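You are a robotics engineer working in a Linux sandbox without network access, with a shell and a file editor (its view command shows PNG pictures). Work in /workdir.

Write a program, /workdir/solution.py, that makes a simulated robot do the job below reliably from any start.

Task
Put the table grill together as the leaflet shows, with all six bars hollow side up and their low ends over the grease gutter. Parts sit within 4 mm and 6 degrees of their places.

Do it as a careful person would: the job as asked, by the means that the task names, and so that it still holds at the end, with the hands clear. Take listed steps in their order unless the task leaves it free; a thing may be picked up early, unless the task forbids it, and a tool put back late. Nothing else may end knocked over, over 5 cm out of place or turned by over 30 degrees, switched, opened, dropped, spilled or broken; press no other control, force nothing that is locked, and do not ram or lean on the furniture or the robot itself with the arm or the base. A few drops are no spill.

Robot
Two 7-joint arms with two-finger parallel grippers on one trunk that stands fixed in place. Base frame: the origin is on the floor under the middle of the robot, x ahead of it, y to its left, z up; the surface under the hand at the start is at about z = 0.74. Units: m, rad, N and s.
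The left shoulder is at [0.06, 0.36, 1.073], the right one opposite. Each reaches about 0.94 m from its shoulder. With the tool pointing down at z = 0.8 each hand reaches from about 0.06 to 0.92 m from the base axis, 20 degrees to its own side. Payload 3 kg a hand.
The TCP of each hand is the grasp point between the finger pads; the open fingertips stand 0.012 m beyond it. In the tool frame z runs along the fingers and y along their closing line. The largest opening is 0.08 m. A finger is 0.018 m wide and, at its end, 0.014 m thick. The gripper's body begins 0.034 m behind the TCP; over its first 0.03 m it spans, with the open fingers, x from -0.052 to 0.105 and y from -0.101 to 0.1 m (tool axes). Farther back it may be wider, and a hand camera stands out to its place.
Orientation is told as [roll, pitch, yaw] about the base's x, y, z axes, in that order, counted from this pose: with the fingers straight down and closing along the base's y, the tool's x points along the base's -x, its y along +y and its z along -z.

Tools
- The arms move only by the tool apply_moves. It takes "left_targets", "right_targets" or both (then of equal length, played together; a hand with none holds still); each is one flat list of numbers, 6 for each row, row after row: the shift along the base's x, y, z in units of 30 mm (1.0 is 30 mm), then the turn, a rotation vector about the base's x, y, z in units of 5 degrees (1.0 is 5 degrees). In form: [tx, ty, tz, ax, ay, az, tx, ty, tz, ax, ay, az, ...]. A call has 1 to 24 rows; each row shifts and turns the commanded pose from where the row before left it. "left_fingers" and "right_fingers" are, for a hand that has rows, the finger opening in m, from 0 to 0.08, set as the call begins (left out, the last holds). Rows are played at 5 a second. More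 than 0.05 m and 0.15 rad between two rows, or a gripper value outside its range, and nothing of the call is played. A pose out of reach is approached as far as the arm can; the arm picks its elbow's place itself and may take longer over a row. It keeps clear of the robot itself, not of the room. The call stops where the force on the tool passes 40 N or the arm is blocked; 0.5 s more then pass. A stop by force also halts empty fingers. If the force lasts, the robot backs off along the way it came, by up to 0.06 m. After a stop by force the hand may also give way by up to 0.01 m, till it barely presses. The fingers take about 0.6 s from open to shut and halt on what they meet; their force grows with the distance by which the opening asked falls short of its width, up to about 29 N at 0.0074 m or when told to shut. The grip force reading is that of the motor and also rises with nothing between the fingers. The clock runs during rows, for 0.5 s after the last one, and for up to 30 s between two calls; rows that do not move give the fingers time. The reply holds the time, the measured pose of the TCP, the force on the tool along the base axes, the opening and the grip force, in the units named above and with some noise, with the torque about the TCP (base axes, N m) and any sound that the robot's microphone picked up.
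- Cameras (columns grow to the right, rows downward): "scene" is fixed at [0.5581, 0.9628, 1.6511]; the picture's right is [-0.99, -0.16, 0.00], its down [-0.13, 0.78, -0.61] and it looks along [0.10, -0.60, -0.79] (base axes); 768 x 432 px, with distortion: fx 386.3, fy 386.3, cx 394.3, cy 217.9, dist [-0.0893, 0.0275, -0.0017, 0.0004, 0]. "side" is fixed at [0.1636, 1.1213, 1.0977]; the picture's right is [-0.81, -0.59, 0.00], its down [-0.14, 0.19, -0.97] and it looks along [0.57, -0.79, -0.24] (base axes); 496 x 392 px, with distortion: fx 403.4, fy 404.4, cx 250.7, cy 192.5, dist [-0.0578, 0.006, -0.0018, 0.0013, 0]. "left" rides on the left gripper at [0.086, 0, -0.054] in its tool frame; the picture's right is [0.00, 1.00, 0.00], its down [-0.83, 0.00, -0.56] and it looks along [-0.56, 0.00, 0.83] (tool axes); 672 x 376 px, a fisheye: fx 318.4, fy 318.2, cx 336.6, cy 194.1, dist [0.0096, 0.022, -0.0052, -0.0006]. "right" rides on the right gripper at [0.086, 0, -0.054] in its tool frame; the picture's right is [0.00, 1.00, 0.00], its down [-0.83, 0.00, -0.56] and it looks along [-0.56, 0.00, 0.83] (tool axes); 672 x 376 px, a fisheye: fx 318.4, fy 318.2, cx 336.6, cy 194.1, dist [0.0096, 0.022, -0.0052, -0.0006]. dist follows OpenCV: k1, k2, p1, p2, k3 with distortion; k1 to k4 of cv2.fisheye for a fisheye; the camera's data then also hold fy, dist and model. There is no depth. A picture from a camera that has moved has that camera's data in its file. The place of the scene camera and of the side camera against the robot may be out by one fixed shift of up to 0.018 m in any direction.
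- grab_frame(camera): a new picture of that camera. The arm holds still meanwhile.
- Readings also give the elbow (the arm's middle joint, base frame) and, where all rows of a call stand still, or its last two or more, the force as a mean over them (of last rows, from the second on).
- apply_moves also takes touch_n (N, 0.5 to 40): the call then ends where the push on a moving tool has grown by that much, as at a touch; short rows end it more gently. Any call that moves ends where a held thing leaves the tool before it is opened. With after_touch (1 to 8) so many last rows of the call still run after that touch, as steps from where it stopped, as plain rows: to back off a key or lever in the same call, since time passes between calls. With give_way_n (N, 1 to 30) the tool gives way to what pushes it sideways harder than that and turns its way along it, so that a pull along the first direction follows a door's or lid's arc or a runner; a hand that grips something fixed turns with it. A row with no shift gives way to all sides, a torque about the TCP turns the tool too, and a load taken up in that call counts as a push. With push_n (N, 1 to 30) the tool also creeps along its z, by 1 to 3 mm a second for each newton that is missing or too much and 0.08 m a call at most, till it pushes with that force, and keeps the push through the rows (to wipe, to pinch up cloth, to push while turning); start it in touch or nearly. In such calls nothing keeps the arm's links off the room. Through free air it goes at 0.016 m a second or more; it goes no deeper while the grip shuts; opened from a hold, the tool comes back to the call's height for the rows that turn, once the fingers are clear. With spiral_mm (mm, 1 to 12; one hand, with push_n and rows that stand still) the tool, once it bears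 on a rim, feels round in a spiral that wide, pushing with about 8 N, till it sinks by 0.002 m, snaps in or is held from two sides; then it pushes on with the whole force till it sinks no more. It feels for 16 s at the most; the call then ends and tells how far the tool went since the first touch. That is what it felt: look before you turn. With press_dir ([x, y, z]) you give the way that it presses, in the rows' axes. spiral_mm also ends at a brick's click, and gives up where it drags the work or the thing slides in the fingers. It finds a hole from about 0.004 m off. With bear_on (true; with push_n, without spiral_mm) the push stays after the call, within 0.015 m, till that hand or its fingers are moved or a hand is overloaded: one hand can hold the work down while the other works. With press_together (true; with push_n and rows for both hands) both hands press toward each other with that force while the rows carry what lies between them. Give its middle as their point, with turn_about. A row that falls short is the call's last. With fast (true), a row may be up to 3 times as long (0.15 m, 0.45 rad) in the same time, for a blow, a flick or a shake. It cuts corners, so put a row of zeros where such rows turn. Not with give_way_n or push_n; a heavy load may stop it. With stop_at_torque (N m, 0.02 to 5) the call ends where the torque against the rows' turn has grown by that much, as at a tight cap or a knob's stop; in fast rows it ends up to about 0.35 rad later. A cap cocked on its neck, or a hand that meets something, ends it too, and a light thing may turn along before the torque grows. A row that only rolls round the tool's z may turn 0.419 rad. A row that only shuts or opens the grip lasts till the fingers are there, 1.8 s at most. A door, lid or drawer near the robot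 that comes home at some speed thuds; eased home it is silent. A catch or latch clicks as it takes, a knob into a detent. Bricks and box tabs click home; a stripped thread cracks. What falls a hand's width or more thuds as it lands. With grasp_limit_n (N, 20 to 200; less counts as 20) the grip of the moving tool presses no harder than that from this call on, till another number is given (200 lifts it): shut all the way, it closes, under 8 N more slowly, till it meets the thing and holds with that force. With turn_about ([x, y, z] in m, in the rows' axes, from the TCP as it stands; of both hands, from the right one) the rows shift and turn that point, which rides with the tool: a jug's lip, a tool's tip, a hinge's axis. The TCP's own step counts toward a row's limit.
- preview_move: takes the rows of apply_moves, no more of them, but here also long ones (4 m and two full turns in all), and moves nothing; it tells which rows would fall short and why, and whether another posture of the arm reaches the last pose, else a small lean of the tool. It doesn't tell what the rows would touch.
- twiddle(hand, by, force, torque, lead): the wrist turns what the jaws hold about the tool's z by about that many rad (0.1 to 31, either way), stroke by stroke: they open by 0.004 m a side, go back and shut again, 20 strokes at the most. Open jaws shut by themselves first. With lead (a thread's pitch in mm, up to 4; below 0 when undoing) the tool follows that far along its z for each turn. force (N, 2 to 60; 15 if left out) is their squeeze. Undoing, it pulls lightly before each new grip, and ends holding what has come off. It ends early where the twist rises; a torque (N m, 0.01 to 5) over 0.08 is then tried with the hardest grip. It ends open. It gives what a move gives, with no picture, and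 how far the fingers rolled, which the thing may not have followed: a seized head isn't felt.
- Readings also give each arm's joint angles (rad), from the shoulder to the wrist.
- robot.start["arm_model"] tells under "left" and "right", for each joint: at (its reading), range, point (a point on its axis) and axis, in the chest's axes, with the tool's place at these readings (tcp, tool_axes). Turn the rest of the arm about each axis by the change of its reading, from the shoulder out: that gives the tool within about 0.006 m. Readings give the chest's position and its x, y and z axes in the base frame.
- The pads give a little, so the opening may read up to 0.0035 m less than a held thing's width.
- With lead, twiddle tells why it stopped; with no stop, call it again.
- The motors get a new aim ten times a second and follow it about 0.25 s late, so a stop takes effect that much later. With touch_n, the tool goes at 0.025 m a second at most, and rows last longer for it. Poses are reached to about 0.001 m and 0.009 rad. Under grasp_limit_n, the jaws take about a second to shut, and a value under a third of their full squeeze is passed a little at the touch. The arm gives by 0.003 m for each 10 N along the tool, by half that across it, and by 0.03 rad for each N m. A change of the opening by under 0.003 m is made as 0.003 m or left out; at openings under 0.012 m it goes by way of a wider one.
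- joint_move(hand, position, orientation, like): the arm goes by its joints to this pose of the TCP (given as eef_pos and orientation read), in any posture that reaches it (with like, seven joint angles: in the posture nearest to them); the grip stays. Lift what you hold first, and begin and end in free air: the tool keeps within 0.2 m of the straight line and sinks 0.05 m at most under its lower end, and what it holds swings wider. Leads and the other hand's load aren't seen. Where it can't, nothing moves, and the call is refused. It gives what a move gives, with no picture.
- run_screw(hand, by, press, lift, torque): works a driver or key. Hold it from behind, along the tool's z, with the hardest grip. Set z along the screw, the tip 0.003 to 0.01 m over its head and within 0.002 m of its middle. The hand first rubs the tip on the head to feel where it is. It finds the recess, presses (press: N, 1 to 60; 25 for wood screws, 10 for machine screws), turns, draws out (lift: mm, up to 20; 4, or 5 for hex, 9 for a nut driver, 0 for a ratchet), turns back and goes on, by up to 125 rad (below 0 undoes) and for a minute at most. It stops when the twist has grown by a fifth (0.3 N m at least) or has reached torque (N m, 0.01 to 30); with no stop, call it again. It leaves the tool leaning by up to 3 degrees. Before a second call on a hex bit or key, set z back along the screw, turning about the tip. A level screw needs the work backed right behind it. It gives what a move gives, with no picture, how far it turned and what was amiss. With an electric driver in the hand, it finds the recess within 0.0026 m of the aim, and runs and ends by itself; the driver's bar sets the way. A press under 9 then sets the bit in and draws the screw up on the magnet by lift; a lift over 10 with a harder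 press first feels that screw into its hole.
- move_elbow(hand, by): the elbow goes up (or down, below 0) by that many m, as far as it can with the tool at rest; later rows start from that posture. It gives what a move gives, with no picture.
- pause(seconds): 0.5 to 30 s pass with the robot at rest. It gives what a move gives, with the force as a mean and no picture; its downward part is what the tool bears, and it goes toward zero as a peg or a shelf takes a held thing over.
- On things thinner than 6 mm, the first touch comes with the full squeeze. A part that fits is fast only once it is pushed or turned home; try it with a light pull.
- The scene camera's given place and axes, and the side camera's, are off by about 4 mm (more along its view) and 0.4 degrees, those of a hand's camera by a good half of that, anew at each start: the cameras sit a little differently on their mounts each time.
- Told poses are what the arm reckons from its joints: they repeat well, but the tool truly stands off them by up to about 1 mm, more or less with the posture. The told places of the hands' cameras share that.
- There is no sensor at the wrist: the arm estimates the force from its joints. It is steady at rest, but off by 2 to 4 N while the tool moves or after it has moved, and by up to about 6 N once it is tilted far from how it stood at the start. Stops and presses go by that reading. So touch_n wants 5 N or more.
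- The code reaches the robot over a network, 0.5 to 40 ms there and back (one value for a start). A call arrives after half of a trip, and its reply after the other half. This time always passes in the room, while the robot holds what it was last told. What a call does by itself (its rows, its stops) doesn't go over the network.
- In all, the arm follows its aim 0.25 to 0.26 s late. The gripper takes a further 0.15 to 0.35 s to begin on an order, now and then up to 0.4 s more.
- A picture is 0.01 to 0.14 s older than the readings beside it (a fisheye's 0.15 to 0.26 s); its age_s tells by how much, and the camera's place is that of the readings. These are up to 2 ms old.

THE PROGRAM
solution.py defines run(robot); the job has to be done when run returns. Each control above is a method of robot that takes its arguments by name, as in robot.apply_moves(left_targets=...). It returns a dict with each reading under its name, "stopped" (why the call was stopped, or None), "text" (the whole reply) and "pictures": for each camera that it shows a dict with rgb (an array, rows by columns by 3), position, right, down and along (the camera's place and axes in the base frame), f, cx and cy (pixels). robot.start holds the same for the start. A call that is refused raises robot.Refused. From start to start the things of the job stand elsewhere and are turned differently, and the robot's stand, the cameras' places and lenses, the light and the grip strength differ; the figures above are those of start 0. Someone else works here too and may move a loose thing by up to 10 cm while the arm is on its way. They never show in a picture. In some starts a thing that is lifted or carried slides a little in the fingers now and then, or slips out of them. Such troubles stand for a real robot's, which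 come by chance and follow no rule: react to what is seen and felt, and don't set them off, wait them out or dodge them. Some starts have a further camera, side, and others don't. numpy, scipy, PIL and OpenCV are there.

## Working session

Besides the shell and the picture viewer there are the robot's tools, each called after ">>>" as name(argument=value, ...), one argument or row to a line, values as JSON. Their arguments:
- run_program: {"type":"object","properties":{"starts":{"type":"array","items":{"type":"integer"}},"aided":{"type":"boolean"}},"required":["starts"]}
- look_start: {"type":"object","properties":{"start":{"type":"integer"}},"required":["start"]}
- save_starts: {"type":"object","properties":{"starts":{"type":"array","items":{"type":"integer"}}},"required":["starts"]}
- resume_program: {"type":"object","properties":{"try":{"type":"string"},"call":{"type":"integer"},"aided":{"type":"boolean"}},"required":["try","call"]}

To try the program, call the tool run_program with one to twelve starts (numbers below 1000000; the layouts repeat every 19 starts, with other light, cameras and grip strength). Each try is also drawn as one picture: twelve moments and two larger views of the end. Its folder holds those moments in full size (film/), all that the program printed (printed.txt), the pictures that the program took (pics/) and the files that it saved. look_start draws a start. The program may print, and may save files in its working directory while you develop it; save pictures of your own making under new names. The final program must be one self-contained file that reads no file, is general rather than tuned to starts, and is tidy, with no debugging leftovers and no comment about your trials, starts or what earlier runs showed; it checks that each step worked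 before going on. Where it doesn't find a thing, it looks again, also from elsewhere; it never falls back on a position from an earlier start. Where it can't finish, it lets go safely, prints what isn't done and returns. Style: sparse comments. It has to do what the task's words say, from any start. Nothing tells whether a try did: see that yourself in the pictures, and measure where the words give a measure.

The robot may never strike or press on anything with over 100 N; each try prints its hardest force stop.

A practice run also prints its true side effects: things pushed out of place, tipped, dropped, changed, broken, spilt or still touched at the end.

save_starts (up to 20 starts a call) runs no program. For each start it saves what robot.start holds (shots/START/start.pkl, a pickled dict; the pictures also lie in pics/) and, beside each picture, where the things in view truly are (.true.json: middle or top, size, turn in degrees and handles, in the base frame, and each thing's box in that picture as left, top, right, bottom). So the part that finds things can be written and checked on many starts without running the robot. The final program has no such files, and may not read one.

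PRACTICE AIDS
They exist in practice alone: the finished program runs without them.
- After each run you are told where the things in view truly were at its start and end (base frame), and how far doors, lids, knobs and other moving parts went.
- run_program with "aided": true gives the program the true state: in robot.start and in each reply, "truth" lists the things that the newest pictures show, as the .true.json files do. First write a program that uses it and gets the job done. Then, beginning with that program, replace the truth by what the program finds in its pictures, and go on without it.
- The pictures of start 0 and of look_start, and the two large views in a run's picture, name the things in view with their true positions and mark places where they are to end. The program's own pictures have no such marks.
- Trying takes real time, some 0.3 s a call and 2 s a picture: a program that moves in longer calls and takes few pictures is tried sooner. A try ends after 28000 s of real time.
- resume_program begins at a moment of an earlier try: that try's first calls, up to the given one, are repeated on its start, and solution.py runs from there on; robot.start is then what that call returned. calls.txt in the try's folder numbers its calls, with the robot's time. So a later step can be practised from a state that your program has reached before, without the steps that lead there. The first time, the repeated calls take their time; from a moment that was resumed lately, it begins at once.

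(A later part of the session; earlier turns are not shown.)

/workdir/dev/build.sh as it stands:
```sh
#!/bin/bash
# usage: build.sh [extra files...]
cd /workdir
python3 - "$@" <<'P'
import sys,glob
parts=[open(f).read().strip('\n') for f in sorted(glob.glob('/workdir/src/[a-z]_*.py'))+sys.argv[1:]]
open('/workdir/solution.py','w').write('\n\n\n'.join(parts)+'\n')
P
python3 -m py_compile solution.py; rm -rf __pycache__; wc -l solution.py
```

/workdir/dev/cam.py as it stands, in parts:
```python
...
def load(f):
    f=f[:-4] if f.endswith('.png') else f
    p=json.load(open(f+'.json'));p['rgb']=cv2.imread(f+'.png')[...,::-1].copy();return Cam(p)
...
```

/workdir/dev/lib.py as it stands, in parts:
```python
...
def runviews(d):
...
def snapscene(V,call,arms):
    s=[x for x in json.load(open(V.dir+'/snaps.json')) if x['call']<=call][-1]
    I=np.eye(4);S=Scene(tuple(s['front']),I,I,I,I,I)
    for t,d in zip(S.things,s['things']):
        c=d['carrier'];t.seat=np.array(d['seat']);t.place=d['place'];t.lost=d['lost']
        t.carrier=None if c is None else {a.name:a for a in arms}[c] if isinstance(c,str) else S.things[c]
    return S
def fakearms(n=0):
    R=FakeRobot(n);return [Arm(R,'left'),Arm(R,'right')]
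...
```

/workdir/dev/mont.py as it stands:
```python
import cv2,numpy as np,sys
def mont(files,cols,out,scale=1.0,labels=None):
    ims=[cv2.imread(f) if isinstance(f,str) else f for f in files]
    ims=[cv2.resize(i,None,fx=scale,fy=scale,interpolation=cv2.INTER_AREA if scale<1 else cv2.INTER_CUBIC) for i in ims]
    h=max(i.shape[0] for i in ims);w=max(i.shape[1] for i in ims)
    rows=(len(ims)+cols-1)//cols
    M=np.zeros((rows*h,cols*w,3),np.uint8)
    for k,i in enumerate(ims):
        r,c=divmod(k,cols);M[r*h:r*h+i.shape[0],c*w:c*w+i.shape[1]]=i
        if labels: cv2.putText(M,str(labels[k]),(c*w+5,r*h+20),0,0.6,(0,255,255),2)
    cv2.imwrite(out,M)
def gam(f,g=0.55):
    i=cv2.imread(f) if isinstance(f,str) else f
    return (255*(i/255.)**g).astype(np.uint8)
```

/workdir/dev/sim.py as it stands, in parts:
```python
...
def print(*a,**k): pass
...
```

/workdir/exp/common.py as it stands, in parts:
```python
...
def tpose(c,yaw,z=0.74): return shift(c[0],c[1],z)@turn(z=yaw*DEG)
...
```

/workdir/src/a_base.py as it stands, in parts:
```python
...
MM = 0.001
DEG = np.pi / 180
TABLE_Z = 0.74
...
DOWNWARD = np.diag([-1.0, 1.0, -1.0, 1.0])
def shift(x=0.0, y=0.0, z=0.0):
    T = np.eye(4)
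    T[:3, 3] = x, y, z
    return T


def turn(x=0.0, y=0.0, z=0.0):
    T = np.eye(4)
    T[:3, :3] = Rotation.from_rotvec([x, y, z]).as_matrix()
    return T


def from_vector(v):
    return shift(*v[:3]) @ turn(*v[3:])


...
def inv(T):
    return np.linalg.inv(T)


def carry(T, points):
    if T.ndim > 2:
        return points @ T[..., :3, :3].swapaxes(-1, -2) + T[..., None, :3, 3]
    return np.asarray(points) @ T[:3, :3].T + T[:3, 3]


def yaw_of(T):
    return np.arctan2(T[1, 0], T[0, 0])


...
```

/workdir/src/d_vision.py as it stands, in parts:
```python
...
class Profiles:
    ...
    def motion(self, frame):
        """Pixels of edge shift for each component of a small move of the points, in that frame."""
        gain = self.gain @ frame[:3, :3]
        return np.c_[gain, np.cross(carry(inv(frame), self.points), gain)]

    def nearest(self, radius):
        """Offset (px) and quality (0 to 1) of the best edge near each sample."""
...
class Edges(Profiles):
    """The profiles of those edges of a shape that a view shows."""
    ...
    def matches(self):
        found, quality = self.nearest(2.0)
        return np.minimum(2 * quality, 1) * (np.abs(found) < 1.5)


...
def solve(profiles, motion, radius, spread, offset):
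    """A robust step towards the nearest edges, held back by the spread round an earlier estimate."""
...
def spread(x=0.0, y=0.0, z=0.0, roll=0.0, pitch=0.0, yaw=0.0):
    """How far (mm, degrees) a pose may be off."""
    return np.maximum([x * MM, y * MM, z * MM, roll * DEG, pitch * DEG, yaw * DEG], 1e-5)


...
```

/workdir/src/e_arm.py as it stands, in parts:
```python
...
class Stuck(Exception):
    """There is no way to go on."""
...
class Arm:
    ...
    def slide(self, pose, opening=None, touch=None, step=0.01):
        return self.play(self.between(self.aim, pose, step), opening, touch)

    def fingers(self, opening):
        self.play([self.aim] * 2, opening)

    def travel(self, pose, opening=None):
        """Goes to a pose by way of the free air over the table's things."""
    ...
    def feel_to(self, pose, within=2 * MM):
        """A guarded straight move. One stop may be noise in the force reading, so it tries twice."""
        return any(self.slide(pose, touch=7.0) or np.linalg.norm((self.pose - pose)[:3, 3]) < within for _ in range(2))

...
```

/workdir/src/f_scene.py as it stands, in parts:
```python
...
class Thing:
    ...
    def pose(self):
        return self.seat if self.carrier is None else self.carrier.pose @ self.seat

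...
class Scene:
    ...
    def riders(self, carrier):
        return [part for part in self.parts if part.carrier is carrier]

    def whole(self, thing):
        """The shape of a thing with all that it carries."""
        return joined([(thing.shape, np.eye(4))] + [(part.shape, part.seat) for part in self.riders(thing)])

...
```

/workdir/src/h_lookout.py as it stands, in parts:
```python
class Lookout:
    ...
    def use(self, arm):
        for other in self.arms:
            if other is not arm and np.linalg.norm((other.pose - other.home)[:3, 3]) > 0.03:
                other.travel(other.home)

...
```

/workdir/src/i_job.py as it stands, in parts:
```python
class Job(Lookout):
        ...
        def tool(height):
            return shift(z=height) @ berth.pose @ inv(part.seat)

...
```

```bash
cd /workdir; cut -c1-130 runs/013_start6/trace.txt | sed 's/ err .*//' | grep -v "brazier+" | awk '/^pick left coal/{f=1} f' | grep -v "play.*ok" | head -90
```

```text
pick left coal pan [-21.9 -53.5  24.8] [  -0. -170.   -0.] berth(brazier 0 [ 0.  0. 24.] [0. 0. 0.]) call 25 t 97 cpu 20
     fit pan+ v [9] d [-2.   2.2 -0.1] [ 0.  0. -0.] sup 0.75 0.75 n 160
     fit pan+ v [9, 10] d [ 2.  -2.6  0.1] [ 0.  -0.  -0.2] sup 0.77 0.84 n 270
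place left coal pan berth(brazier 0 [ 0.  0. 24.] [0. 0. 0.]) call 34 t 110 cpu 20
     fit pan v [11] d [ 0.4 -0.1  0. ] [ 0.1  0.  -0. ] sup 0.92 0.92 n 76
     fit pan v [11] d [-2.4 -0.1 -0.1] [ 0.2 -0.1 -0.1] sup 0.94 0.94 n 71
     fit pan v [12] d [ 0.3 -0.  -0. ] [-0. -0.  0.] sup 0.85 0.85 n 74
     fit pan v [12] d [-2.6 -0.4  0.9] [-1.1  0.1  0.1] sup 0.89 0.89 n 63
     fit pan v [13] d [0.1 0.3 0.1] [ 0.  -0.2  0.1] sup 0.87 0.87 n 74
     fit pan v [13] d [-2.8  0.3 -0.1] [ 0.3 -0.3 -0. ] sup 0.93 0.93 n 69
let_go left coal pan berth(brazier 0 [ 0.  0. 24.] [0. 0. 0.]) call 42 t 131 cpu 21
inspect left ['coal pan'] call 44 t 133 cpu 21
     fit pan v [14] d [-3.3  0.   0.2] [-0.  -0.   0.1] sup 1.00 1.00 n 160
     fit pan v [14, 15] d [-0.5  0.1  0.1] [-0. -0.  0.] sup 0.99 0.98 n 314
  => error coal pan 0 [-3.8  0.1  0.3] [-0.  -0.   0.1]
pick left coal pan [-21.9 -53.5  24.8] [  -0. -170.   -0.] berth(brazier 0 [ 0.  0. 24.] [0. 0. 0.]) call 48 t 138 cpu 21
     fit pan v [16, 17] d [ 0.2  0.2 -0.1] [ 0.7 -0.2  0. ] sup 0.94 0.89 n 240
       stopped 55 stopped in row 5 (left hand): the force on the tool changed by as much as was asked; the commanded pose now lies
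       play 55 left STOP 7.0 miss [ 0.4  1.7 -2.5] [ 0.1  0.3 -0.2] F [-0.7  0.1  1.9] w 11.8
place left coal pan berth(brazier 0 [ 0.  0. 24.] [0. 0. 0.]) call 58 t 154 cpu 22
     fit pan v [18] d [-0.4 -0.6 -0.9] [-0.6  0.2 -0. ] sup 0.93 0.93 n 76
     fit pan v [18] d [-0.5 -0.3 -1.7] [ 0.2  0.2 -0.1] sup 0.94 0.94 n 78
     fit pan v [19] d [-0.4 -0.1 -0.1] [-0.2  0.1  0. ] sup 0.91 0.91 n 77
     fit pan v [19] d [-0.3 -0.3  0.5] [-0.9  0.1  0.1] sup 0.93 0.93 n 70
     fit pan v [20] d [0.5 0.2 0.1] [ 0.1 -0.3 -0.1] sup 0.93 0.93 n 76
     fit pan v [20] d [ 0.5  0.5 -0.3] [ 0.5 -0.3 -0.1] sup 0.93 0.93 n 77
     fit pan v [21] d [-0. -0. -0.] [-0.1  0.3  0. ] sup 0.88 0.88 n 76
     fit pan v [21] d [-0.  -0.3  0.7] [-0.8  0.3  0.1] sup 0.91 0.91 n 69
     fit pan v [22] d [0.  0.1 0.1] [-0.  -0.2  0. ] sup 0.93 0.93 n 69
     fit pan v [22] d [ 0.   0.4 -0.3] [ 0.4 -0.3 -0. ] sup 0.93 0.93 n 76
let_go left coal pan berth(brazier 0 [ 0.  0. 24.] [0. 0. 0.]) call 72 t 179 cpu 23
inspect left ['coal pan'] call 74 t 181 cpu 23
     fit pan v [23] d [0.1 3.1 0.1] [ 0.  -0.   0.2] sup 0.99 0.99 n 140
     fit pan v [23, 24] d [0.1 0.1 0.3] [ 0.  -0.   0.1] sup 0.92 0.91 n 315
  => error coal pan 0 [0.2 3.2 0.4] [ 0.  -0.   0.3]
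pick left coal pan [-21.9 -53.5  24.8] [  -0. -170.   -0.] berth(brazier 0 [ 0.  0. 24.] [0. 0. 0.]) call 78 t 186 cpu 23
     fit pan v [25, 26] d [0.  0.3 0.1] [ 0.5 -0.1 -0. ] sup 0.87 0.77 n 241
place left coal pan berth(brazier 0 [ 0.  0. 24.] [0. 0. 0.]) call 87 t 199 cpu 24
     fit pan v [27] d [ 0.2 -0.2  0.3] [ 0.2  0.2 -0.2] sup 0.91 0.91 n 74
     fit pan v [27] d [ 0.2 -0.4  0.8] [-0.3  0.2 -0.1] sup 0.90 0.90 n 74
     fit pan v [28] d [-0.4 -0.1  0.2] [0.  0.1 0.1] sup 0.92 0.92 n 74
     fit pan v [28] d [-0.4 -0.5  1.3] [-1.2  0.2  0.2] sup 0.94 0.94 n 66
     fit pan v [29] d [0.6 0.2 0.1] [-0.1 -0.3 -0.1] sup 0.93 0.93 n 72
     fit pan v [29] d [ 0.6 -0.1  0.6] [-0.6 -0.3 -0.1] sup 0.93 0.93 n 75
     fit pan v [30] d [-0.2 -0.1  0. ] [-0.1  0.2  0. ] sup 0.90 0.90 n 72
     fit pan v [30] d [-0.2 -0.5  1.1] [-1.2  0.3  0.1] sup 0.92 0.92 n 65
     fit pan v [31] d [-0.2 -0.1  0.2] [-0.  -0.2  0.1] sup 0.94 0.94 n 74
     fit pan v [31] d [-0.2 -0.3  0.6] [-0.4 -0.2  0.1] sup 0.94 0.94 n 74
let_go left coal pan berth(brazier 0 [ 0.  0. 24.] [0. 0. 0.]) call 101 t 223 cpu 24
inspect left ['coal pan'] call 103 t 226 cpu 24
     fit pan v [32] d [-0.1  3.8  0. ] [-0. -0. -0.] sup 0.99 0.99 n 141
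     fit pan v [32, 33] d [0.1 0.1 0.3] [ 0.  -0.   0.1] sup 0.86 0.90 n 321
  => error coal pan 0 [0.  3.9 0.4] [ 0.  -0.   0.1]
pick left coal pan [-21.9 -53.5  24.8] [  -0. -170.   -0.] berth(brazier 0 [ 0.  0. 24.] [0. 0. 0.]) call 107 t 230 cpu 25
     fit pan v [34, 35] d [-0.1  0.2 -0.2] [ 0.8 -0.1 -0. ] sup 0.89 0.79 n 241
place left coal pan berth(brazier 0 [ 0.  0. 24.] [0. 0. 0.]) call 116 t 245 cpu 25
     fit pan v [36] d [ 0.6 -0.4  0. ] [ 0.  -0.1 -0.2] sup 0.91 0.91 n 75
     fit pan v [36] d [ 0.6 -0.4  0. ] [ 0.  -0.1 -0.2] sup 0.91 0.91 n 76
     fit pan v [37] d [0.1 0.4 0.3] [0.2 0.1 0. ] sup 0.91 0.91 n 74
     fit pan v [37] d [ 0.1 -0.1  1.6] [-1.2  0.1  0.1] sup 0.93 0.93 n 66
     fit pan v [38] d [-0.2 -0.1  0. ] [-0.1 -0.1  0.1] sup 0.93 0.93 n 75
     fit pan v [38] d [-0.2 -0.1  0.1] [-0.1 -0.2  0.1] sup 0.92 0.92 n 74
     fit pan v [39] d [-0.4 -0.4 -0.5] [-0.4  0.2 -0. ] sup 0.87 0.87 n 75
     fit pan v [39] d [-0.4 -0.6 -0. ] [-0.9  0.3  0. ] sup 0.89 0.89 n 75
     fit pan v [40] d [0.6 0.2 0.2] [ 0.1 -0.2 -0. ] sup 0.93 0.93 n 76
     fit pan v [40] d [0.6 0.3 0.1] [ 0.3 -0.3 -0. ] sup 0.94 0.94 n 75
let_go left coal pan berth(brazier 0 [ 0.  0. 24.] [0. 0. 0.]) call 130 t 268 cpu 26
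inspect left ['coal pan'] call 132 t 271 cpu 26
     fit pan v [41] d [0.2 3.2 0.1] [ 0.  -0.  -0.2] sup 0.99 0.99 n 140
     fit pan v [41, 42] d [0.7 0.1 0.1] [ 0. -0.  0.] sup 0.93 0.92 n 317
  => error coal pan 0 [1.  3.3 0.2] [ 0.  -0.  -0.2]
pick left coal pan [-21.9 -53.5  24.8] [  -0. -170.   -0.] berth(brazier 0 [ 0.  0. 24.] [0. 0. 0.]) call 136 t 275 cpu 27
     fit pan v [43, 44] d [-0.1  0.2  0.3] [-0.1 -0.1 -0.2] sup 0.93 0.88 n 241
place left coal pan berth(brazier 0 [ 0.  0. 24.] [0. 0. 0.]) call 145 t 288 cpu 27
     fit pan v [45] d [-0.6 -0.2 -0.4] [-0.3  0.2 -0.1] sup 0.91 0.91 n 75
     fit pan v [45] d [-0.6 -0.3 -0.2] [-0.6  0.2 -0.1] sup 0.90 0.90 n 75
     fit pan v [46] d [ 0.1 -0.6 -1.8] [-1.1  1.   0.1] sup 0.87 0.87 n 72
     fit pan v [46] d [-0.9 -0.7 -2.6] [-1.   3.2  0.1] sup 0.93 0.93 n 70
     fit pan v [47] d [-0.6 -0.  -0.4] [ 0.1  1.6 -0.1] sup 0.89 0.89 n 69
     fit pan v [47] d [-0.8 -0.1 -0.4] [-0.1  1.9 -0.1] sup 0.90 0.90 n 69
let_go left coal pan berth(brazier 0 [ 0.  0. 24.] [0. 0. 0.]) call 153 t 302 cpu 28
inspect left ['coal pan'] call 155 t 305 cpu 28
     fit pan v [48] d [-0.2  0.1  0.1] [ 0.  -0.   0.1] sup 0.99 0.99 n 141
  => error coal pan 0 [-0.2  0.1  0.1] [ 0.  -0.   0.1]
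pick left rail [ 0. -0. 30.] [180.  -0.   0.] berth(brazier 1 [  0. -60.  62.] [  0.   0. 180.]) call 157 t 307 cpu 28
     fit rail stand+ v [49] d [ 0.1 -0.4 -0.8] [-0.   0.  -0.1] sup 0.95 0.95 n 367
     fit rail stand+ v [49, 50] d [ 0.  -0.2  0.6] [-0. -0. -0.] sup 0.90 0.85 n 572
     fit rail v [49, 50] d [-0.1  0.2  0.3] [ 0.2  0.  -0. ] sup 0.98 0.98 n 292
place left rail berth(brazier 1 [  0. -60.  62.] [  0.   0. 180.]) call 166 t 322 cpu 29
     fit rail v [51] d [ 0.7  0.1 -0.5] [ 0.   0.3 -0.1] sup 0.95 0.95 n 63
```

```bash
cd /workdir/dev; OMP_NUM_THREADS=1 python3 - <<'E'
from lib import *
F=sorted(glob.glob('/workdir/runs/015_start6/pics/*left.png'))
print(F[-6:])
ims=[gam(cv2.imread(f),0.6) for f in F[-5:-1]]
mont(ims,2,'m1.png',1,['a','b','c','d'])
E
```

```text
['/workdir/runs/015_start6/pics/268_left.png', '/workdir/runs/015_start6/pics/270_left.png', '/workdir/runs/015_start6/pics/272_left.png', '/workdir/runs/015_start6/pics/274_left.png', '/workdir/runs/015_start6/pics/276_left.png']
```

View /workdir/dev/m1.png

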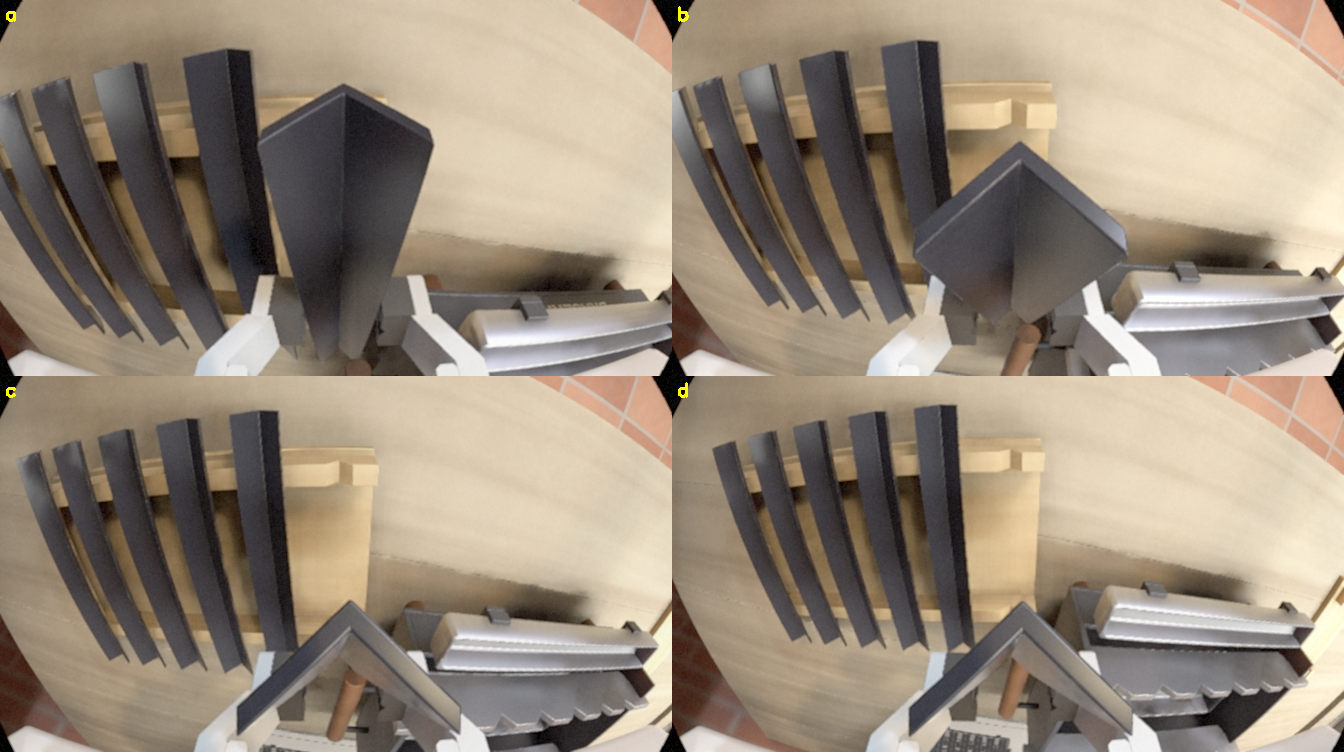

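```bash
cd /workdir; python3 dev/mkresume.py 013_start6 227; cat > exp/e1.py <<'E'
def after_restore(self):
    S=self.scene;arm=self.arms[0]
    def tell(tag):
        r=arm.robot.grab_frame(camera='left');t=[x for x in r.get('truth',[]) if x['name']=='grill bar']
        b=min(t,key=lambda x:np.linalg.norm(np.array(x['centre'])-arm.pose[:3,3]))
        print(tag,(carry(inv(arm.pose),b['centre'])/MM).round(1),arm.opening)
    base=arm.pose.copy()
    for x in (-24,0,0,-12):
        g=base@shift(x*MM)
        arm.slide(g,step=0.004);arm.fingers(0.0);tell('x %d shut'%x)
        arm.slide(shift(z=0.04)@g,step=0.005);tell('  up')
        arm.slide(shift(z=0.06)@g,step=0.005);tell('  up')
        arm.slide(shift(z=0.01)@g,step=0.005);arm.feel_to(g);arm.fingers(0.027)
    raise Stuck('test')
Job.finish=lambda self:None
E
dev/build.sh exp/common.py exp/trace.py exp/state.py exp/e1.py
```

```text
snapshot at call 220
1450 solution.py
```

>>> resume_program(
  try="013_start6",
  call=227,
  aided=true,
)

```text
start 6: the program ran to its end; ended at 479 s after 41 calls; force stops 1, the hardest at 40 N; side effects: none; picture: runs/016_start6/film.png
truly, at the start (base frame, m): table brazier middle [0.789, 0.171, 0.789], turned -89.0 degrees; coal pan middle [0.681, 0.626, 0.754], turned -92.0 degrees; grease gutter middle [0.622, 0.167, 0.75], turned -78.0 degrees; notched rail middle [0.708, 0.441, 0.771], turned 5.0 degrees; notched rail middle [0.712, 0.391, 0.771], turned 5.0 degrees; grill bar middle [0.665, -0.055, 0.769], turned -78.0 degrees; grill bar middle [0.673, -0.095, 0.769], turned -78.0 degrees; grill bar middle [0.682, -0.134, 0.769], turned -78.0 degrees; grill bar middle [0.69, -0.173, 0.769], turned -78.0 degrees; grill bar middle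 [0.698, -0.212, 0.769], turned -78.0 degrees; grill bar middle [0.707, -0.251, 0.769], turned -78.0 degrees; notched block middle [0.686, -0.153, 0.754], turned -78.0 degrees; slotted block middle [0.71, 0.416, 0.752], turned -85.0 degrees
truly, at the end (base frame, m): table brazier middle [0.751, 0.117, 0.789], turned -86.0 degrees; coal pan middle [0.769, 0.119, 0.778], turned -86.0 degrees; grease gutter middle [0.672, 0.108, 0.81], turned -87.0 degrees; notched rail middle [0.829, 0.122, 0.831], turned -86.0 degrees; notched rail middle [0.709, 0.115, 0.823], turned -86.0 degrees; grill bar middle [0.661, -0.057, 0.769], turned -78.0 degrees; grill bar middle [0.688, -0.092, 0.769], turned -78.0 degrees; grill bar middle [0.683, -0.134, 0.769], turned -78.0 degrees; grill bar middle [0.691, -0.173, 0.769], turned -78.0 degrees; grill bar middle [0.699, -0.212, 0.769], turned -78.0 degrees; grill bar middle [0.707, -0.252, 0.769], turned -78.0 degrees; notched block middle [0.687, -0.154, 0.754], turned -78.0 degrees; leaflet middle [1.033, 0.074, 0.873], turned -95.0 degrees
x -24 shut [-4.  -0.5 13.4] 0.0236
  up [-2.3 -0.5 16.2] 0.0232
  up [ 0.4 -1.2 17.4] 0.0236
x 0 shut [-19.3  -0.1   6. ] 0.0236
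  up [-16.2   0.4  12. ] 0.0236
  up [-14.8   0.1  15.6] 0.0236
x 0 shut [-19.1  -1.    9.4] 0.0232
  up [-16.9  -0.2  14.4] 0.0236
  up [-14.9  -0.8  18.4] 0.0236
x -12 shut [-7.5 -0.4  9.6] 0.0232
  up [-5.5 -0.9 12.4] 0.0236
  up [-3.6 -0.6 12.6] 0.0236
Not finished: test.
real 336 cpu 1
```

```bash
cd /workdir; cat > exp/e1.py <<'E'
def after_restore(self):
    S=self.scene;arm=self.arms[0]
    def tell():
        r=arm.robot.grab_frame(camera='left');t=[x for x in r.get('truth',[]) if x['name']=='grill bar']
        b=min(t,key=lambda x:np.linalg.norm(np.array(x['centre'])-arm.pose[:3,3]))
        return (carry(inv(arm.pose),b['centre'])/MM).round(1)
    base=arm.pose.copy()
    side=np.sign((inv(base)@S.stands[1].pose)[1,3])
    for k,z in ((0,3),(0,6),(0,0),(1,0),(1,3),(2,0),(2,6),(3,0)):
        g=base@shift(0,side*k*0.04,z*MM)
        arm.slide(shift(z=0.03)@arm.aim,step=0.006);arm.slide(shift(z=0.03)@g,step=0.01)
        arm.slide(g,step=0.004);arm.fingers(0.0);a=tell();w=arm.opening
        arm.slide(shift(z=0.025)@g,step=0.005);b=tell()
        print(k,z,a,b-a,w,arm.opening)
        arm.slide(g,step=0.004);arm.fingers(0.028)
    raise Stuck('test')
Job.finish=lambda self:None
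E
dev/build.sh exp/common.py exp/trace.py exp/state.py exp/e1.py
```

```text
1452 solution.py
```

>>> resume_program(
  try="013_start6",
  call=227,
  aided=true,
)

```text
start 6: the program ran to its end; ended at 528 s after 72 calls; force stops 0; side effects: none; picture: runs/017_start6/film.png
truly, at the start (base frame, m): table brazier middle [0.789, 0.171, 0.789], turned -89.0 degrees; coal pan middle [0.681, 0.626, 0.754], turned -92.0 degrees; grease gutter middle [0.622, 0.167, 0.75], turned -78.0 degrees; notched rail middle [0.708, 0.441, 0.771], turned 5.0 degrees; notched rail middle [0.712, 0.391, 0.771], turned 5.0 degrees; grill bar middle [0.665, -0.055, 0.769], turned -78.0 degrees; grill bar middle [0.673, -0.095, 0.769], turned -78.0 degrees; grill bar middle [0.682, -0.134, 0.769], turned -78.0 degrees; grill bar middle [0.69, -0.173, 0.769], turned -78.0 degrees; grill bar middle [0.698, -0.212, 0.769], turned -78.0 degrees; grill bar middle [0.707, -0.251, 0.769], turned -78.0 degrees; notched block middle [0.686, -0.153, 0.754], turned -78.0 degrees; slotted block middle [0.71, 0.416, 0.752], turned -85.0 degrees
truly, at the end (base frame, m): table brazier middle [0.749, 0.117, 0.789], turned -87.0 degrees; coal pan middle [0.768, 0.118, 0.778], turned -87.0 degrees; grease gutter middle [0.668, 0.113, 0.808], turned -88.0 degrees; notched rail middle [0.827, 0.121, 0.831], turned -87.0 degrees; notched rail middle [0.708, 0.115, 0.823], turned -87.0 degrees; grill bar middle [0.665, -0.056, 0.769], turned -78.0 degrees; grill bar middle [0.674, -0.095, 0.769], turned -78.0 degrees; grill bar middle [0.683, -0.134, 0.769], turned -78.0 degrees; grill bar middle [0.692, -0.173, 0.769], turned -78.0 degrees; grill bar middle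 [0.699, -0.213, 0.769], turned -78.0 degrees; grill bar middle [0.708, -0.252, 0.769], turned -78.0 degrees; notched block middle [0.687, -0.154, 0.754], turned -78.0 degrees; leaflet middle [1.033, 0.074, 0.873], turned -95.0 degrees
0 3 [-23.4   0.    7.5] [ 1.4 -0.1  3.6] 0.0232 0.0232
0 6 [-23.5   0.    4.6] [ 1.3 -0.6  3.1] 0.0236 0.0236
0 0 [-23.   -5.1   9.7] [-0.1  0.1 -0.1] 0.0022 0.0022
1 0 [-24.   -4.6   9.9] [ 0.8  0.5 -0.5] 0.0022 0.0022
1 3 [-24.1  -0.   13. ] [-0.6 -0.4 -0.2] 0.0236 0.0236
2 0 [-24.3  -0.1  13.1] [-0.4 -0.1 -0.1] 0.0236 0.0236
2 6 [-24.3  -0.1  12.2] [ 0.  -0.4 -0.3] 0.0236 0.0236
3 0 [-27.6  -8.7  31.4] [0. 0. 0.] 0.0 0.0
Not finished: test.
real 125 cpu 1
```

```bash
cd /workdir; cat > exp/e1.py <<'E'
def after_restore(self):
    S=self.scene;arm=self.arms[1]
    def tell():
        r=arm.robot.grab_frame(camera=arm.name);t=[x for x in r.get('truth',[]) if x['name']=='grill bar']
        b=min(t,key=lambda x:np.linalg.norm(np.array(x['centre'])-arm.pose[:3,3]))
        return (carry(inv(arm.pose),b['centre'])/MM).round(1)
    self.use(arm)
    bars=sorted(S.riders(S.stands[1]),key=lambda p:-p.pose[1,3])
    for k in (2,0):
      for tip in (10,8,6,4,1,-3):
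        T=tpose(*[((0.665,-0.0555),12),None,((0.6818,-0.1338),12)][k],0.761)
        g=T@shift(-0.024,0,tip*MM+0.012)@DOWNWARD
        if tip==10: arm.travel(shift(z=0.02)@g,0.028)
        arm.slide(g,step=0.004);arm.fingers(0.0);a=tell();w=arm.opening
        arm.slide(shift(z=0.025)@g,step=0.005);b=tell()
        print(k,tip,a,b-a,w,arm.opening)
        arm.slide(g,step=0.004);arm.fingers(0.028)
      arm.slide(shift(z=0.04)@g,step=0.005)
    raise Stuck('test')
Job.finish=lambda self:None
E
dev/build.sh exp/common.py exp/trace.py exp/state.py exp/e1.py
```

```text
1455 solution.py
```

>>> resume_program(
  try="013_start6",
  call=227,
  aided=true,
)

```text
start 6: the program ran to its end; ended at 562 s after 92 calls; force stops 0; side effects: none; picture: runs/018_start6/film.png
truly, at the start (base frame, m): table brazier middle [0.789, 0.171, 0.789], turned -89.0 degrees; coal pan middle [0.681, 0.626, 0.754], turned -92.0 degrees; grease gutter middle [0.622, 0.167, 0.75], turned -78.0 degrees; notched rail middle [0.708, 0.441, 0.771], turned 5.0 degrees; notched rail middle [0.712, 0.391, 0.771], turned 5.0 degrees; grill bar middle [0.665, -0.055, 0.769], turned -78.0 degrees; grill bar middle [0.673, -0.095, 0.769], turned -78.0 degrees; grill bar middle [0.682, -0.134, 0.769], turned -78.0 degrees; grill bar middle [0.69, -0.173, 0.769], turned -78.0 degrees; grill bar middle [0.698, -0.212, 0.769], turned -78.0 degrees; grill bar middle [0.707, -0.251, 0.769], turned -78.0 degrees; notched block middle [0.686, -0.153, 0.754], turned -78.0 degrees; slotted block middle [0.71, 0.416, 0.752], turned -85.0 degrees
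truly, at the end (base frame, m): table brazier middle [0.749, 0.117, 0.789], turned -87.0 degrees; coal pan middle [0.768, 0.118, 0.778], turned -87.0 degrees; grease gutter middle [0.668, 0.113, 0.808], turned -88.0 degrees; notched rail middle [0.827, 0.121, 0.831], turned -87.0 degrees; notched rail middle [0.708, 0.115, 0.823], turned -87.0 degrees; grill bar middle [0.663, -0.057, 0.769], turned -78.0 degrees; grill bar middle [0.676, -0.095, 0.769], turned -78.0 degrees; grill bar middle [0.681, -0.134, 0.769], turned -78.0 degrees; grill bar middle [0.692, -0.173, 0.769], turned -78.0 degrees; grill bar middle [0.699, -0.213, 0.769], turned -78.0 degrees; grill bar middle [0.707, -0.252, 0.769], turned -78.0 degrees; notched block middle [0.686, -0.154, 0.754], turned -78.0 degrees; leaflet middle [1.033, 0.074, 0.873], turned -95.0 degrees
2 10 [-24.4  -0.1  14.6] [ 0.1  0.4 -0.2] 0.0232 0.0232
2 8 [-24.6   0.7  13.9] [ 0.7 -0.4 -0.3] 0.0232 0.0232
2 6 [-22.9   0.8  10.9] [-0.5 -0.2  0.1] 0.0236 0.0236
2 4 [-23.5   0.9   6.4] [ 0.5 -0.8  0.1] 0.0236 0.0236
2 1 [-23.    0.7   5.2] [ 0.3 -0.5  0.4] 0.0236 0.0236
2 -3 [-22.9   0.6   1.6] [-0.4 -0.5  0.7] 0.0239 0.0239
0 10 [-24.1   0.2  14.4] [0.6 0.  3.5] 0.0232 0.0232
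0 8 [-24.    0.5  12. ] [ 1.4 -0.6  3.4] 0.0236 0.0236
0 6 [-23.2   0.6   9.6] [ 0.3 -0.8  2.5] 0.0232 0.0236
0 4 [-23.1  -0.2   8.3] [1.2 0.  3.8] 0.0232 0.0232
0 1 [-23.    0.8   5.6] [ 1.5 -1.1  3. ] 0.0236 0.0236
0 -3 [-21.6   0.    0.7] [1.6 0.4 3. ] 0.0239 0.0239
Not finished: test.
real 170 cpu 1
```

```bash
cd /workdir; cat > exp/e1.py <<'E'
def after_restore(self):
    S=self.scene;arm=self.arms[1]
    def tell(at=None):
        r=arm.robot.grab_frame(camera=arm.name);t=[x for x in r.get('truth',[]) if x['name']=='grill bar']
        b=min(t,key=lambda x:np.linalg.norm(np.array(x['centre'])-(arm.pose[:3,3] if at is None else at)))
        return (carry(inv(arm.pose),b['centre'])/MM).round(1) if at is None else b['centre']
    self.use(arm)
    c=(0.665,-0.0555,0.769)
    for x,tip in ((0,7.5),(0,2),(-6,4),(6,4),(-24,4),(0,4)):
        T=tpose(c,12,0.761)
        g=T@shift(x*MM,0,tip*MM+0.012)@DOWNWARD
        arm.travel(shift(z=0.02)@g,0.028)
        arm.slide(g,step=0.004);arm.fingers(0.0);a=tell();out=[]
        arm.slide(shift(z=0.04)@g,step=0.005);out.append(tell()-a)
        arm.travel(shift(z=0.2)@g);out.append(tell()-a)
        arm.travel(shift(0,0.15,0.2)@g@turn(z=0.7));out.append(tell()-a)
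        arm.robot.pause(seconds=8);out.append(tell()-a)
        print(x,tip,a,*out,arm.opening)
        arm.travel(shift(z=0.1)@g);arm.feel_to(g);arm.fingers(0.028);arm.slide(shift(z=0.05)@g,step=0.005);c=tell(np.array(c))
    raise Stuck('test')
Job.finish=lambda self:None
E
dev/build.sh exp/common.py exp/trace.py exp/state.py exp/e1.py
```

```text
1456 solution.py
```

>>> resume_program(
  try="013_start6",
  call=227,
  aided=true,
)

```text
start 6: the program ran to its end; ended at 683 s after 120 calls; force stops 1, the hardest at 40 N; side effects: none; picture: runs/019_start6/film.png
truly, at the start (base frame, m): table brazier middle [0.789, 0.171, 0.789], turned -89.0 degrees; coal pan middle [0.681, 0.626, 0.754], turned -92.0 degrees; grease gutter middle [0.622, 0.167, 0.75], turned -78.0 degrees; notched rail middle [0.708, 0.441, 0.771], turned 5.0 degrees; notched rail middle [0.712, 0.391, 0.771], turned 5.0 degrees; grill bar middle [0.665, -0.055, 0.769], turned -78.0 degrees; grill bar middle [0.673, -0.095, 0.769], turned -78.0 degrees; grill bar middle [0.682, -0.134, 0.769], turned -78.0 degrees; grill bar middle [0.69, -0.173, 0.769], turned -78.0 degrees; grill bar middle [0.698, -0.212, 0.769], turned -78.0 degrees; grill bar middle [0.707, -0.251, 0.769], turned -78.0 degrees; notched block middle [0.686, -0.153, 0.754], turned -78.0 degrees; slotted block middle [0.71, 0.416, 0.752], turned -85.0 degrees
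truly, at the end (base frame, m): table brazier middle [0.75, 0.117, 0.789], turned -87.0 degrees; coal pan middle [0.768, 0.118, 0.778], turned -87.0 degrees; grease gutter middle [0.667, 0.116, 0.808], turned -86.0 degrees; notched rail middle [0.828, 0.121, 0.831], turned -87.0 degrees; notched rail middle [0.708, 0.115, 0.823], turned -87.0 degrees; grill bar middle [0.624, -0.061, 0.767], turned -69.0 degrees; grill bar middle [0.674, -0.093, 0.769], turned -78.0 degrees; grill bar middle [0.681, -0.133, 0.769], turned -78.0 degrees; grill bar middle [0.69, -0.172, 0.769], turned -78.0 degrees; grill bar middle [0.699, -0.211, 0.769], turned -78.0 degrees; grill bar middle [0.707, -0.25, 0.769], turned -78.0 degrees; notched block middle [0.686, -0.152, 0.754], turned -78.0 degrees; leaflet middle [1.033, 0.074, 0.873], turned -95.0 degrees
0 7.5 [ 0.3  0.1 13.7] [2.9 0.3 1.5] [ 6.4 -0.1  2.4] [ 6.9 -0.2  2.4] [ 6.9 -0.2  2.4] 0.0236
0 2 [-0.1  0.3 14.4] [ 1.9 -0.5  1.2] [ 6.  -0.2  2.3] [7.  0.5 2.1] [7.  0.5 2.1] 0.0236
-6 4 [-4.6  0.1 11.3] [1.4 0.2 1.6] [5.2 0.5 2.8] [5.9 0.3 2.8] [5.9 0.3 2.8] 0.0236
6 4 [6.9 0.2 8.1] [-0.4  0.3  1.3] [0.4 0.4 1.4] [ 0.7 -0.2  1.9] [ 0.7 -0.2  1.9] 0.0232
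-24 4 [-24.    0.    7.8] [-0.3 -0.1  0.4] [-0.2 -0.1  0.8] [ 0.3 -0.2  0.7] [ 0.3 -0.2  0.7] 0.0232
0 4 [ 0.9 -0.2 12.5] [-0.1  0.  -0.2] [-0.2  0.5 -0.5] [0.7 0.5 0.3] [0.7 0.5 0.3] 0.0236
Not finished: test.
real 251 cpu 2
```

```bash
cd /workdir/dev; OMP_NUM_THREADS=1 python3 - <<'E'
from lib import *
F=[f for f in sorted(glob.glob('/workdir/runs/019_start6/pics/*right.png'))][-36:]
ims=[cv2.resize(gam(cv2.imread(F[6*t+k]),0.6),None,fx=0.62,fy=0.62,interpolation=cv2.INTER_AREA) for t in range(6) for k in (0,1,2,3)]
mont(ims,4,'m1.png',1,[f'{t}.{k}' for t in range(6) for k in range(4)])
E
```

```text
(no output)
```

View /workdir/dev/m1.png

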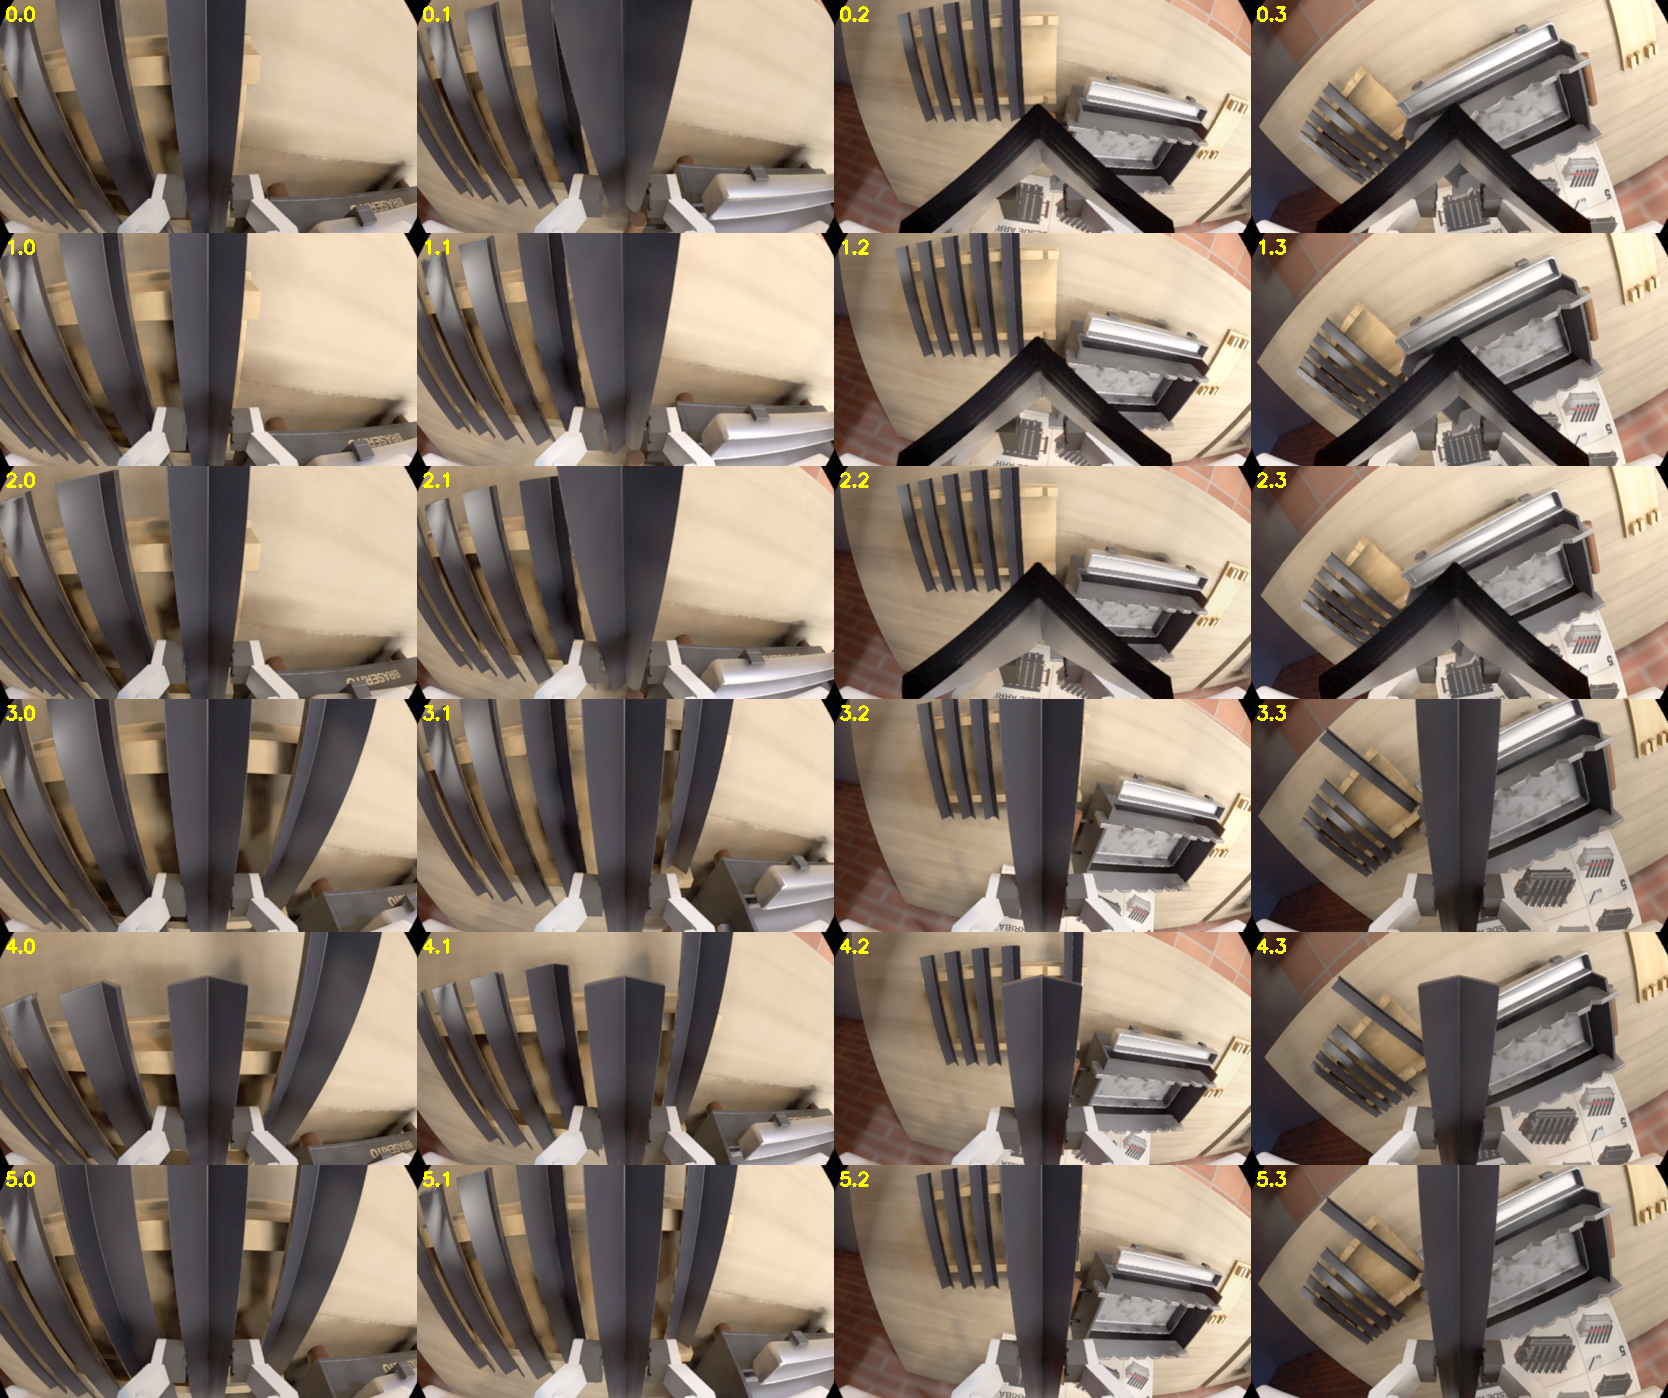

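```bash
cd /workdir/dev; cat > t16.py <<'E'
from lib import *
arms=fakearms();U=np.r_[[MM]*3,[DEG]*3]
out={}
for run in sys.argv[1:]:
  V=runviews(run);SN=json.load(open(V.dir+'/snaps.json'))
  fs=[f for f in V.fits if f['shape']=='brazier' and len(f['views'])<=2 and f['support']>0.7]
  ref=np.array(fs[-1]['pose'])
  for name in ('left','right'):
    items=[]
    for f in fs:
        k=f['views'][-1]
        if V.log[k]['arm']!=name or np.linalg.norm((np.array(f['pose'])-ref)[:3,3])>0.008 or len(f['views'])>1 or k>100: continue
        s=[x for x in SN if x['view']<=k][-1];S=snapscene(V,s['call'],arms)
        held=[(t.shape,V[k].tool@t.seat) for t in S.parts if t.carrier in arms]
        if not any(k==i[0] for i in items): items.append((k,S.whole(S.brazier),held,np.array(f['pose'])))
    if len(items)<5: continue
    items=items[-16:]
    B=items[len(items)//2][3].copy();mount=V[items[0][0]].mount;m0=mount.copy()
    B=shift(B[0,3],B[1,3],TABLE_Z)@turn(z=yaw_of(B))
    for r in (5,4,3,2.5,2,2,2,2):
        H=np.zeros((12,12));g=np.zeros(12);res=[]
        for k,sh,held,_ in items:
            e=Edges(V[k],sh,B,r,held);d,q=e.nearest(r)
            if len(d)<20: continue
            J=np.c_[e.motion(B),-e.motion(V[k].pose)];w=q*e.weight/(1+(d/(0.45*r))**2)**2;w/=1+w.sum()/100
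            H+=J.T@(J*w[:,None]);g+=J.T@(w*d);res.append(e.weight@e.matches()/e.weight.sum())
        P=np.diag(np.r_[spread(9,9,0,0,0,9),spread(9,9,9,1,1,1)]**-2.)
        x=np.linalg.solve(H+P,g);B=B@from_vector(x[:6]);mount+=x[6:]
    print(run[-7:],name,len(items),'B',(B[:2,3]/MM).round(1),'m0',(m0/U).round(2),'ch',((mount-m0)/U).round(2),'sd',(np.sqrt(np.diag(np.linalg.inv(H+P)))[6:]/U).round(1),'sup %.2f'%np.mean(res))
    mount[:]=m0
E
OMP_NUM_THREADS=1 python3 t16.py 013_start3 013_start6 013_start7 013_start8 011_start1 011_start2
```

```text
_start3 left 7 B [640.5 149.2] m0 [-2.9   0.15  7.99  0.01  0.   -0.01] ch [-28.07   0.72  -0.97   0.07   0.32   0.51] sd [6.  0.8 0.4 0.1 0.1 0.1] sup 0.72
_start3 right 16 B [668.9 146.8] m0 [ 0.79 -0.15 -0.13  0.03 -0.02 -0.06] ch [-0.4   0.7  -0.82 -0.26  0.17 -0.18] sd [0.2 0.1 0.1 0.  0.  0. ] sup 0.91
_start6 left 16 B [765.7 119.5] m0 [-2.29  0.16 -0.99 -0.01 -0.04 -0.01] ch [-1.02  0.99 -1.32 -0.    0.02 -0.01] sd [5.3 0.3 0.2 0.  0.  0. ] sup 0.91
_start7 left 16 B [736.7 122.8] m0 [-1.07  2.89  0.95 -0.02 -0.02 -0.  ] ch [ 1.25  1.56 -1.55 -0.    0.07  0.09] sd [0.2 0.2 0.1 0.  0.  0. ] sup 0.90
_start7 right 10 B [739.6 129.7] m0 [-0.74  0.06  1.07 -0.01 -0.02 -0.03] ch [ 6.56  1.26 -0.14 -0.38  0.26 -0.16] sd [5.5 0.4 0.4 0.  0.  0. ] sup 0.86
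_start8 left 16 B [702.1 137.1] m0 [-1.42 -0.32 -3.28 -0.02  0.    0.04] ch [-2.44 -0.49 -0.73 -0.04  0.62 -0.59] sd [0.2 0.2 0.1 0.  0.  0. ] sup 0.53
_start8 right 8 B [691.7 136.1] m0 [ 1.57 -1.27 -2.78 -0.01  0.05  0.  ] ch [11.72  1.97 -0.84 -0.04  0.28  0.06] sd [6.  0.6 0.6 0.1 0.1 0.1] sup 0.87
_start1 left 12 B [753.8 213.1] m0 [-0.62  1.45  3.56 -0.03 -0.    0.06] ch [-0.45  0.62 -1.29 -0.11  0.01  0.04] sd [0.2 0.2 0.1 0.  0.  0. ] sup 0.92
_start1 right 5 B [739.2 212.7] m0 [ 1.24  0.64  2.71 -0.02 -0.03 -0.14] ch [14.21  1.23  0.66 -0.21  0.07  0.25] sd [5.  1.  1.3 0.1 0.1 0.1] sup 0.85
_start2 left 16 B [712.6 214.4] m0 [-0.45  0.44  1.21 -0.05  0.03  0.12] ch [ 16.54 -10.04  -5.8   -0.17  -0.24   0.31] sd [5.8 5.1 1.8 0.1 0.1 0.1] sup 0.90
_start2 right 8 B [724.5 199.1] m0 [-0.48  0.99 -1.65  0.01 -0.03 -0.06] ch [ 0.43  0.27 -0.73 -0.24  0.25 -0.07] sd [0.2 0.2 0.1 0.  0.1 0.1] sup 0.89
```

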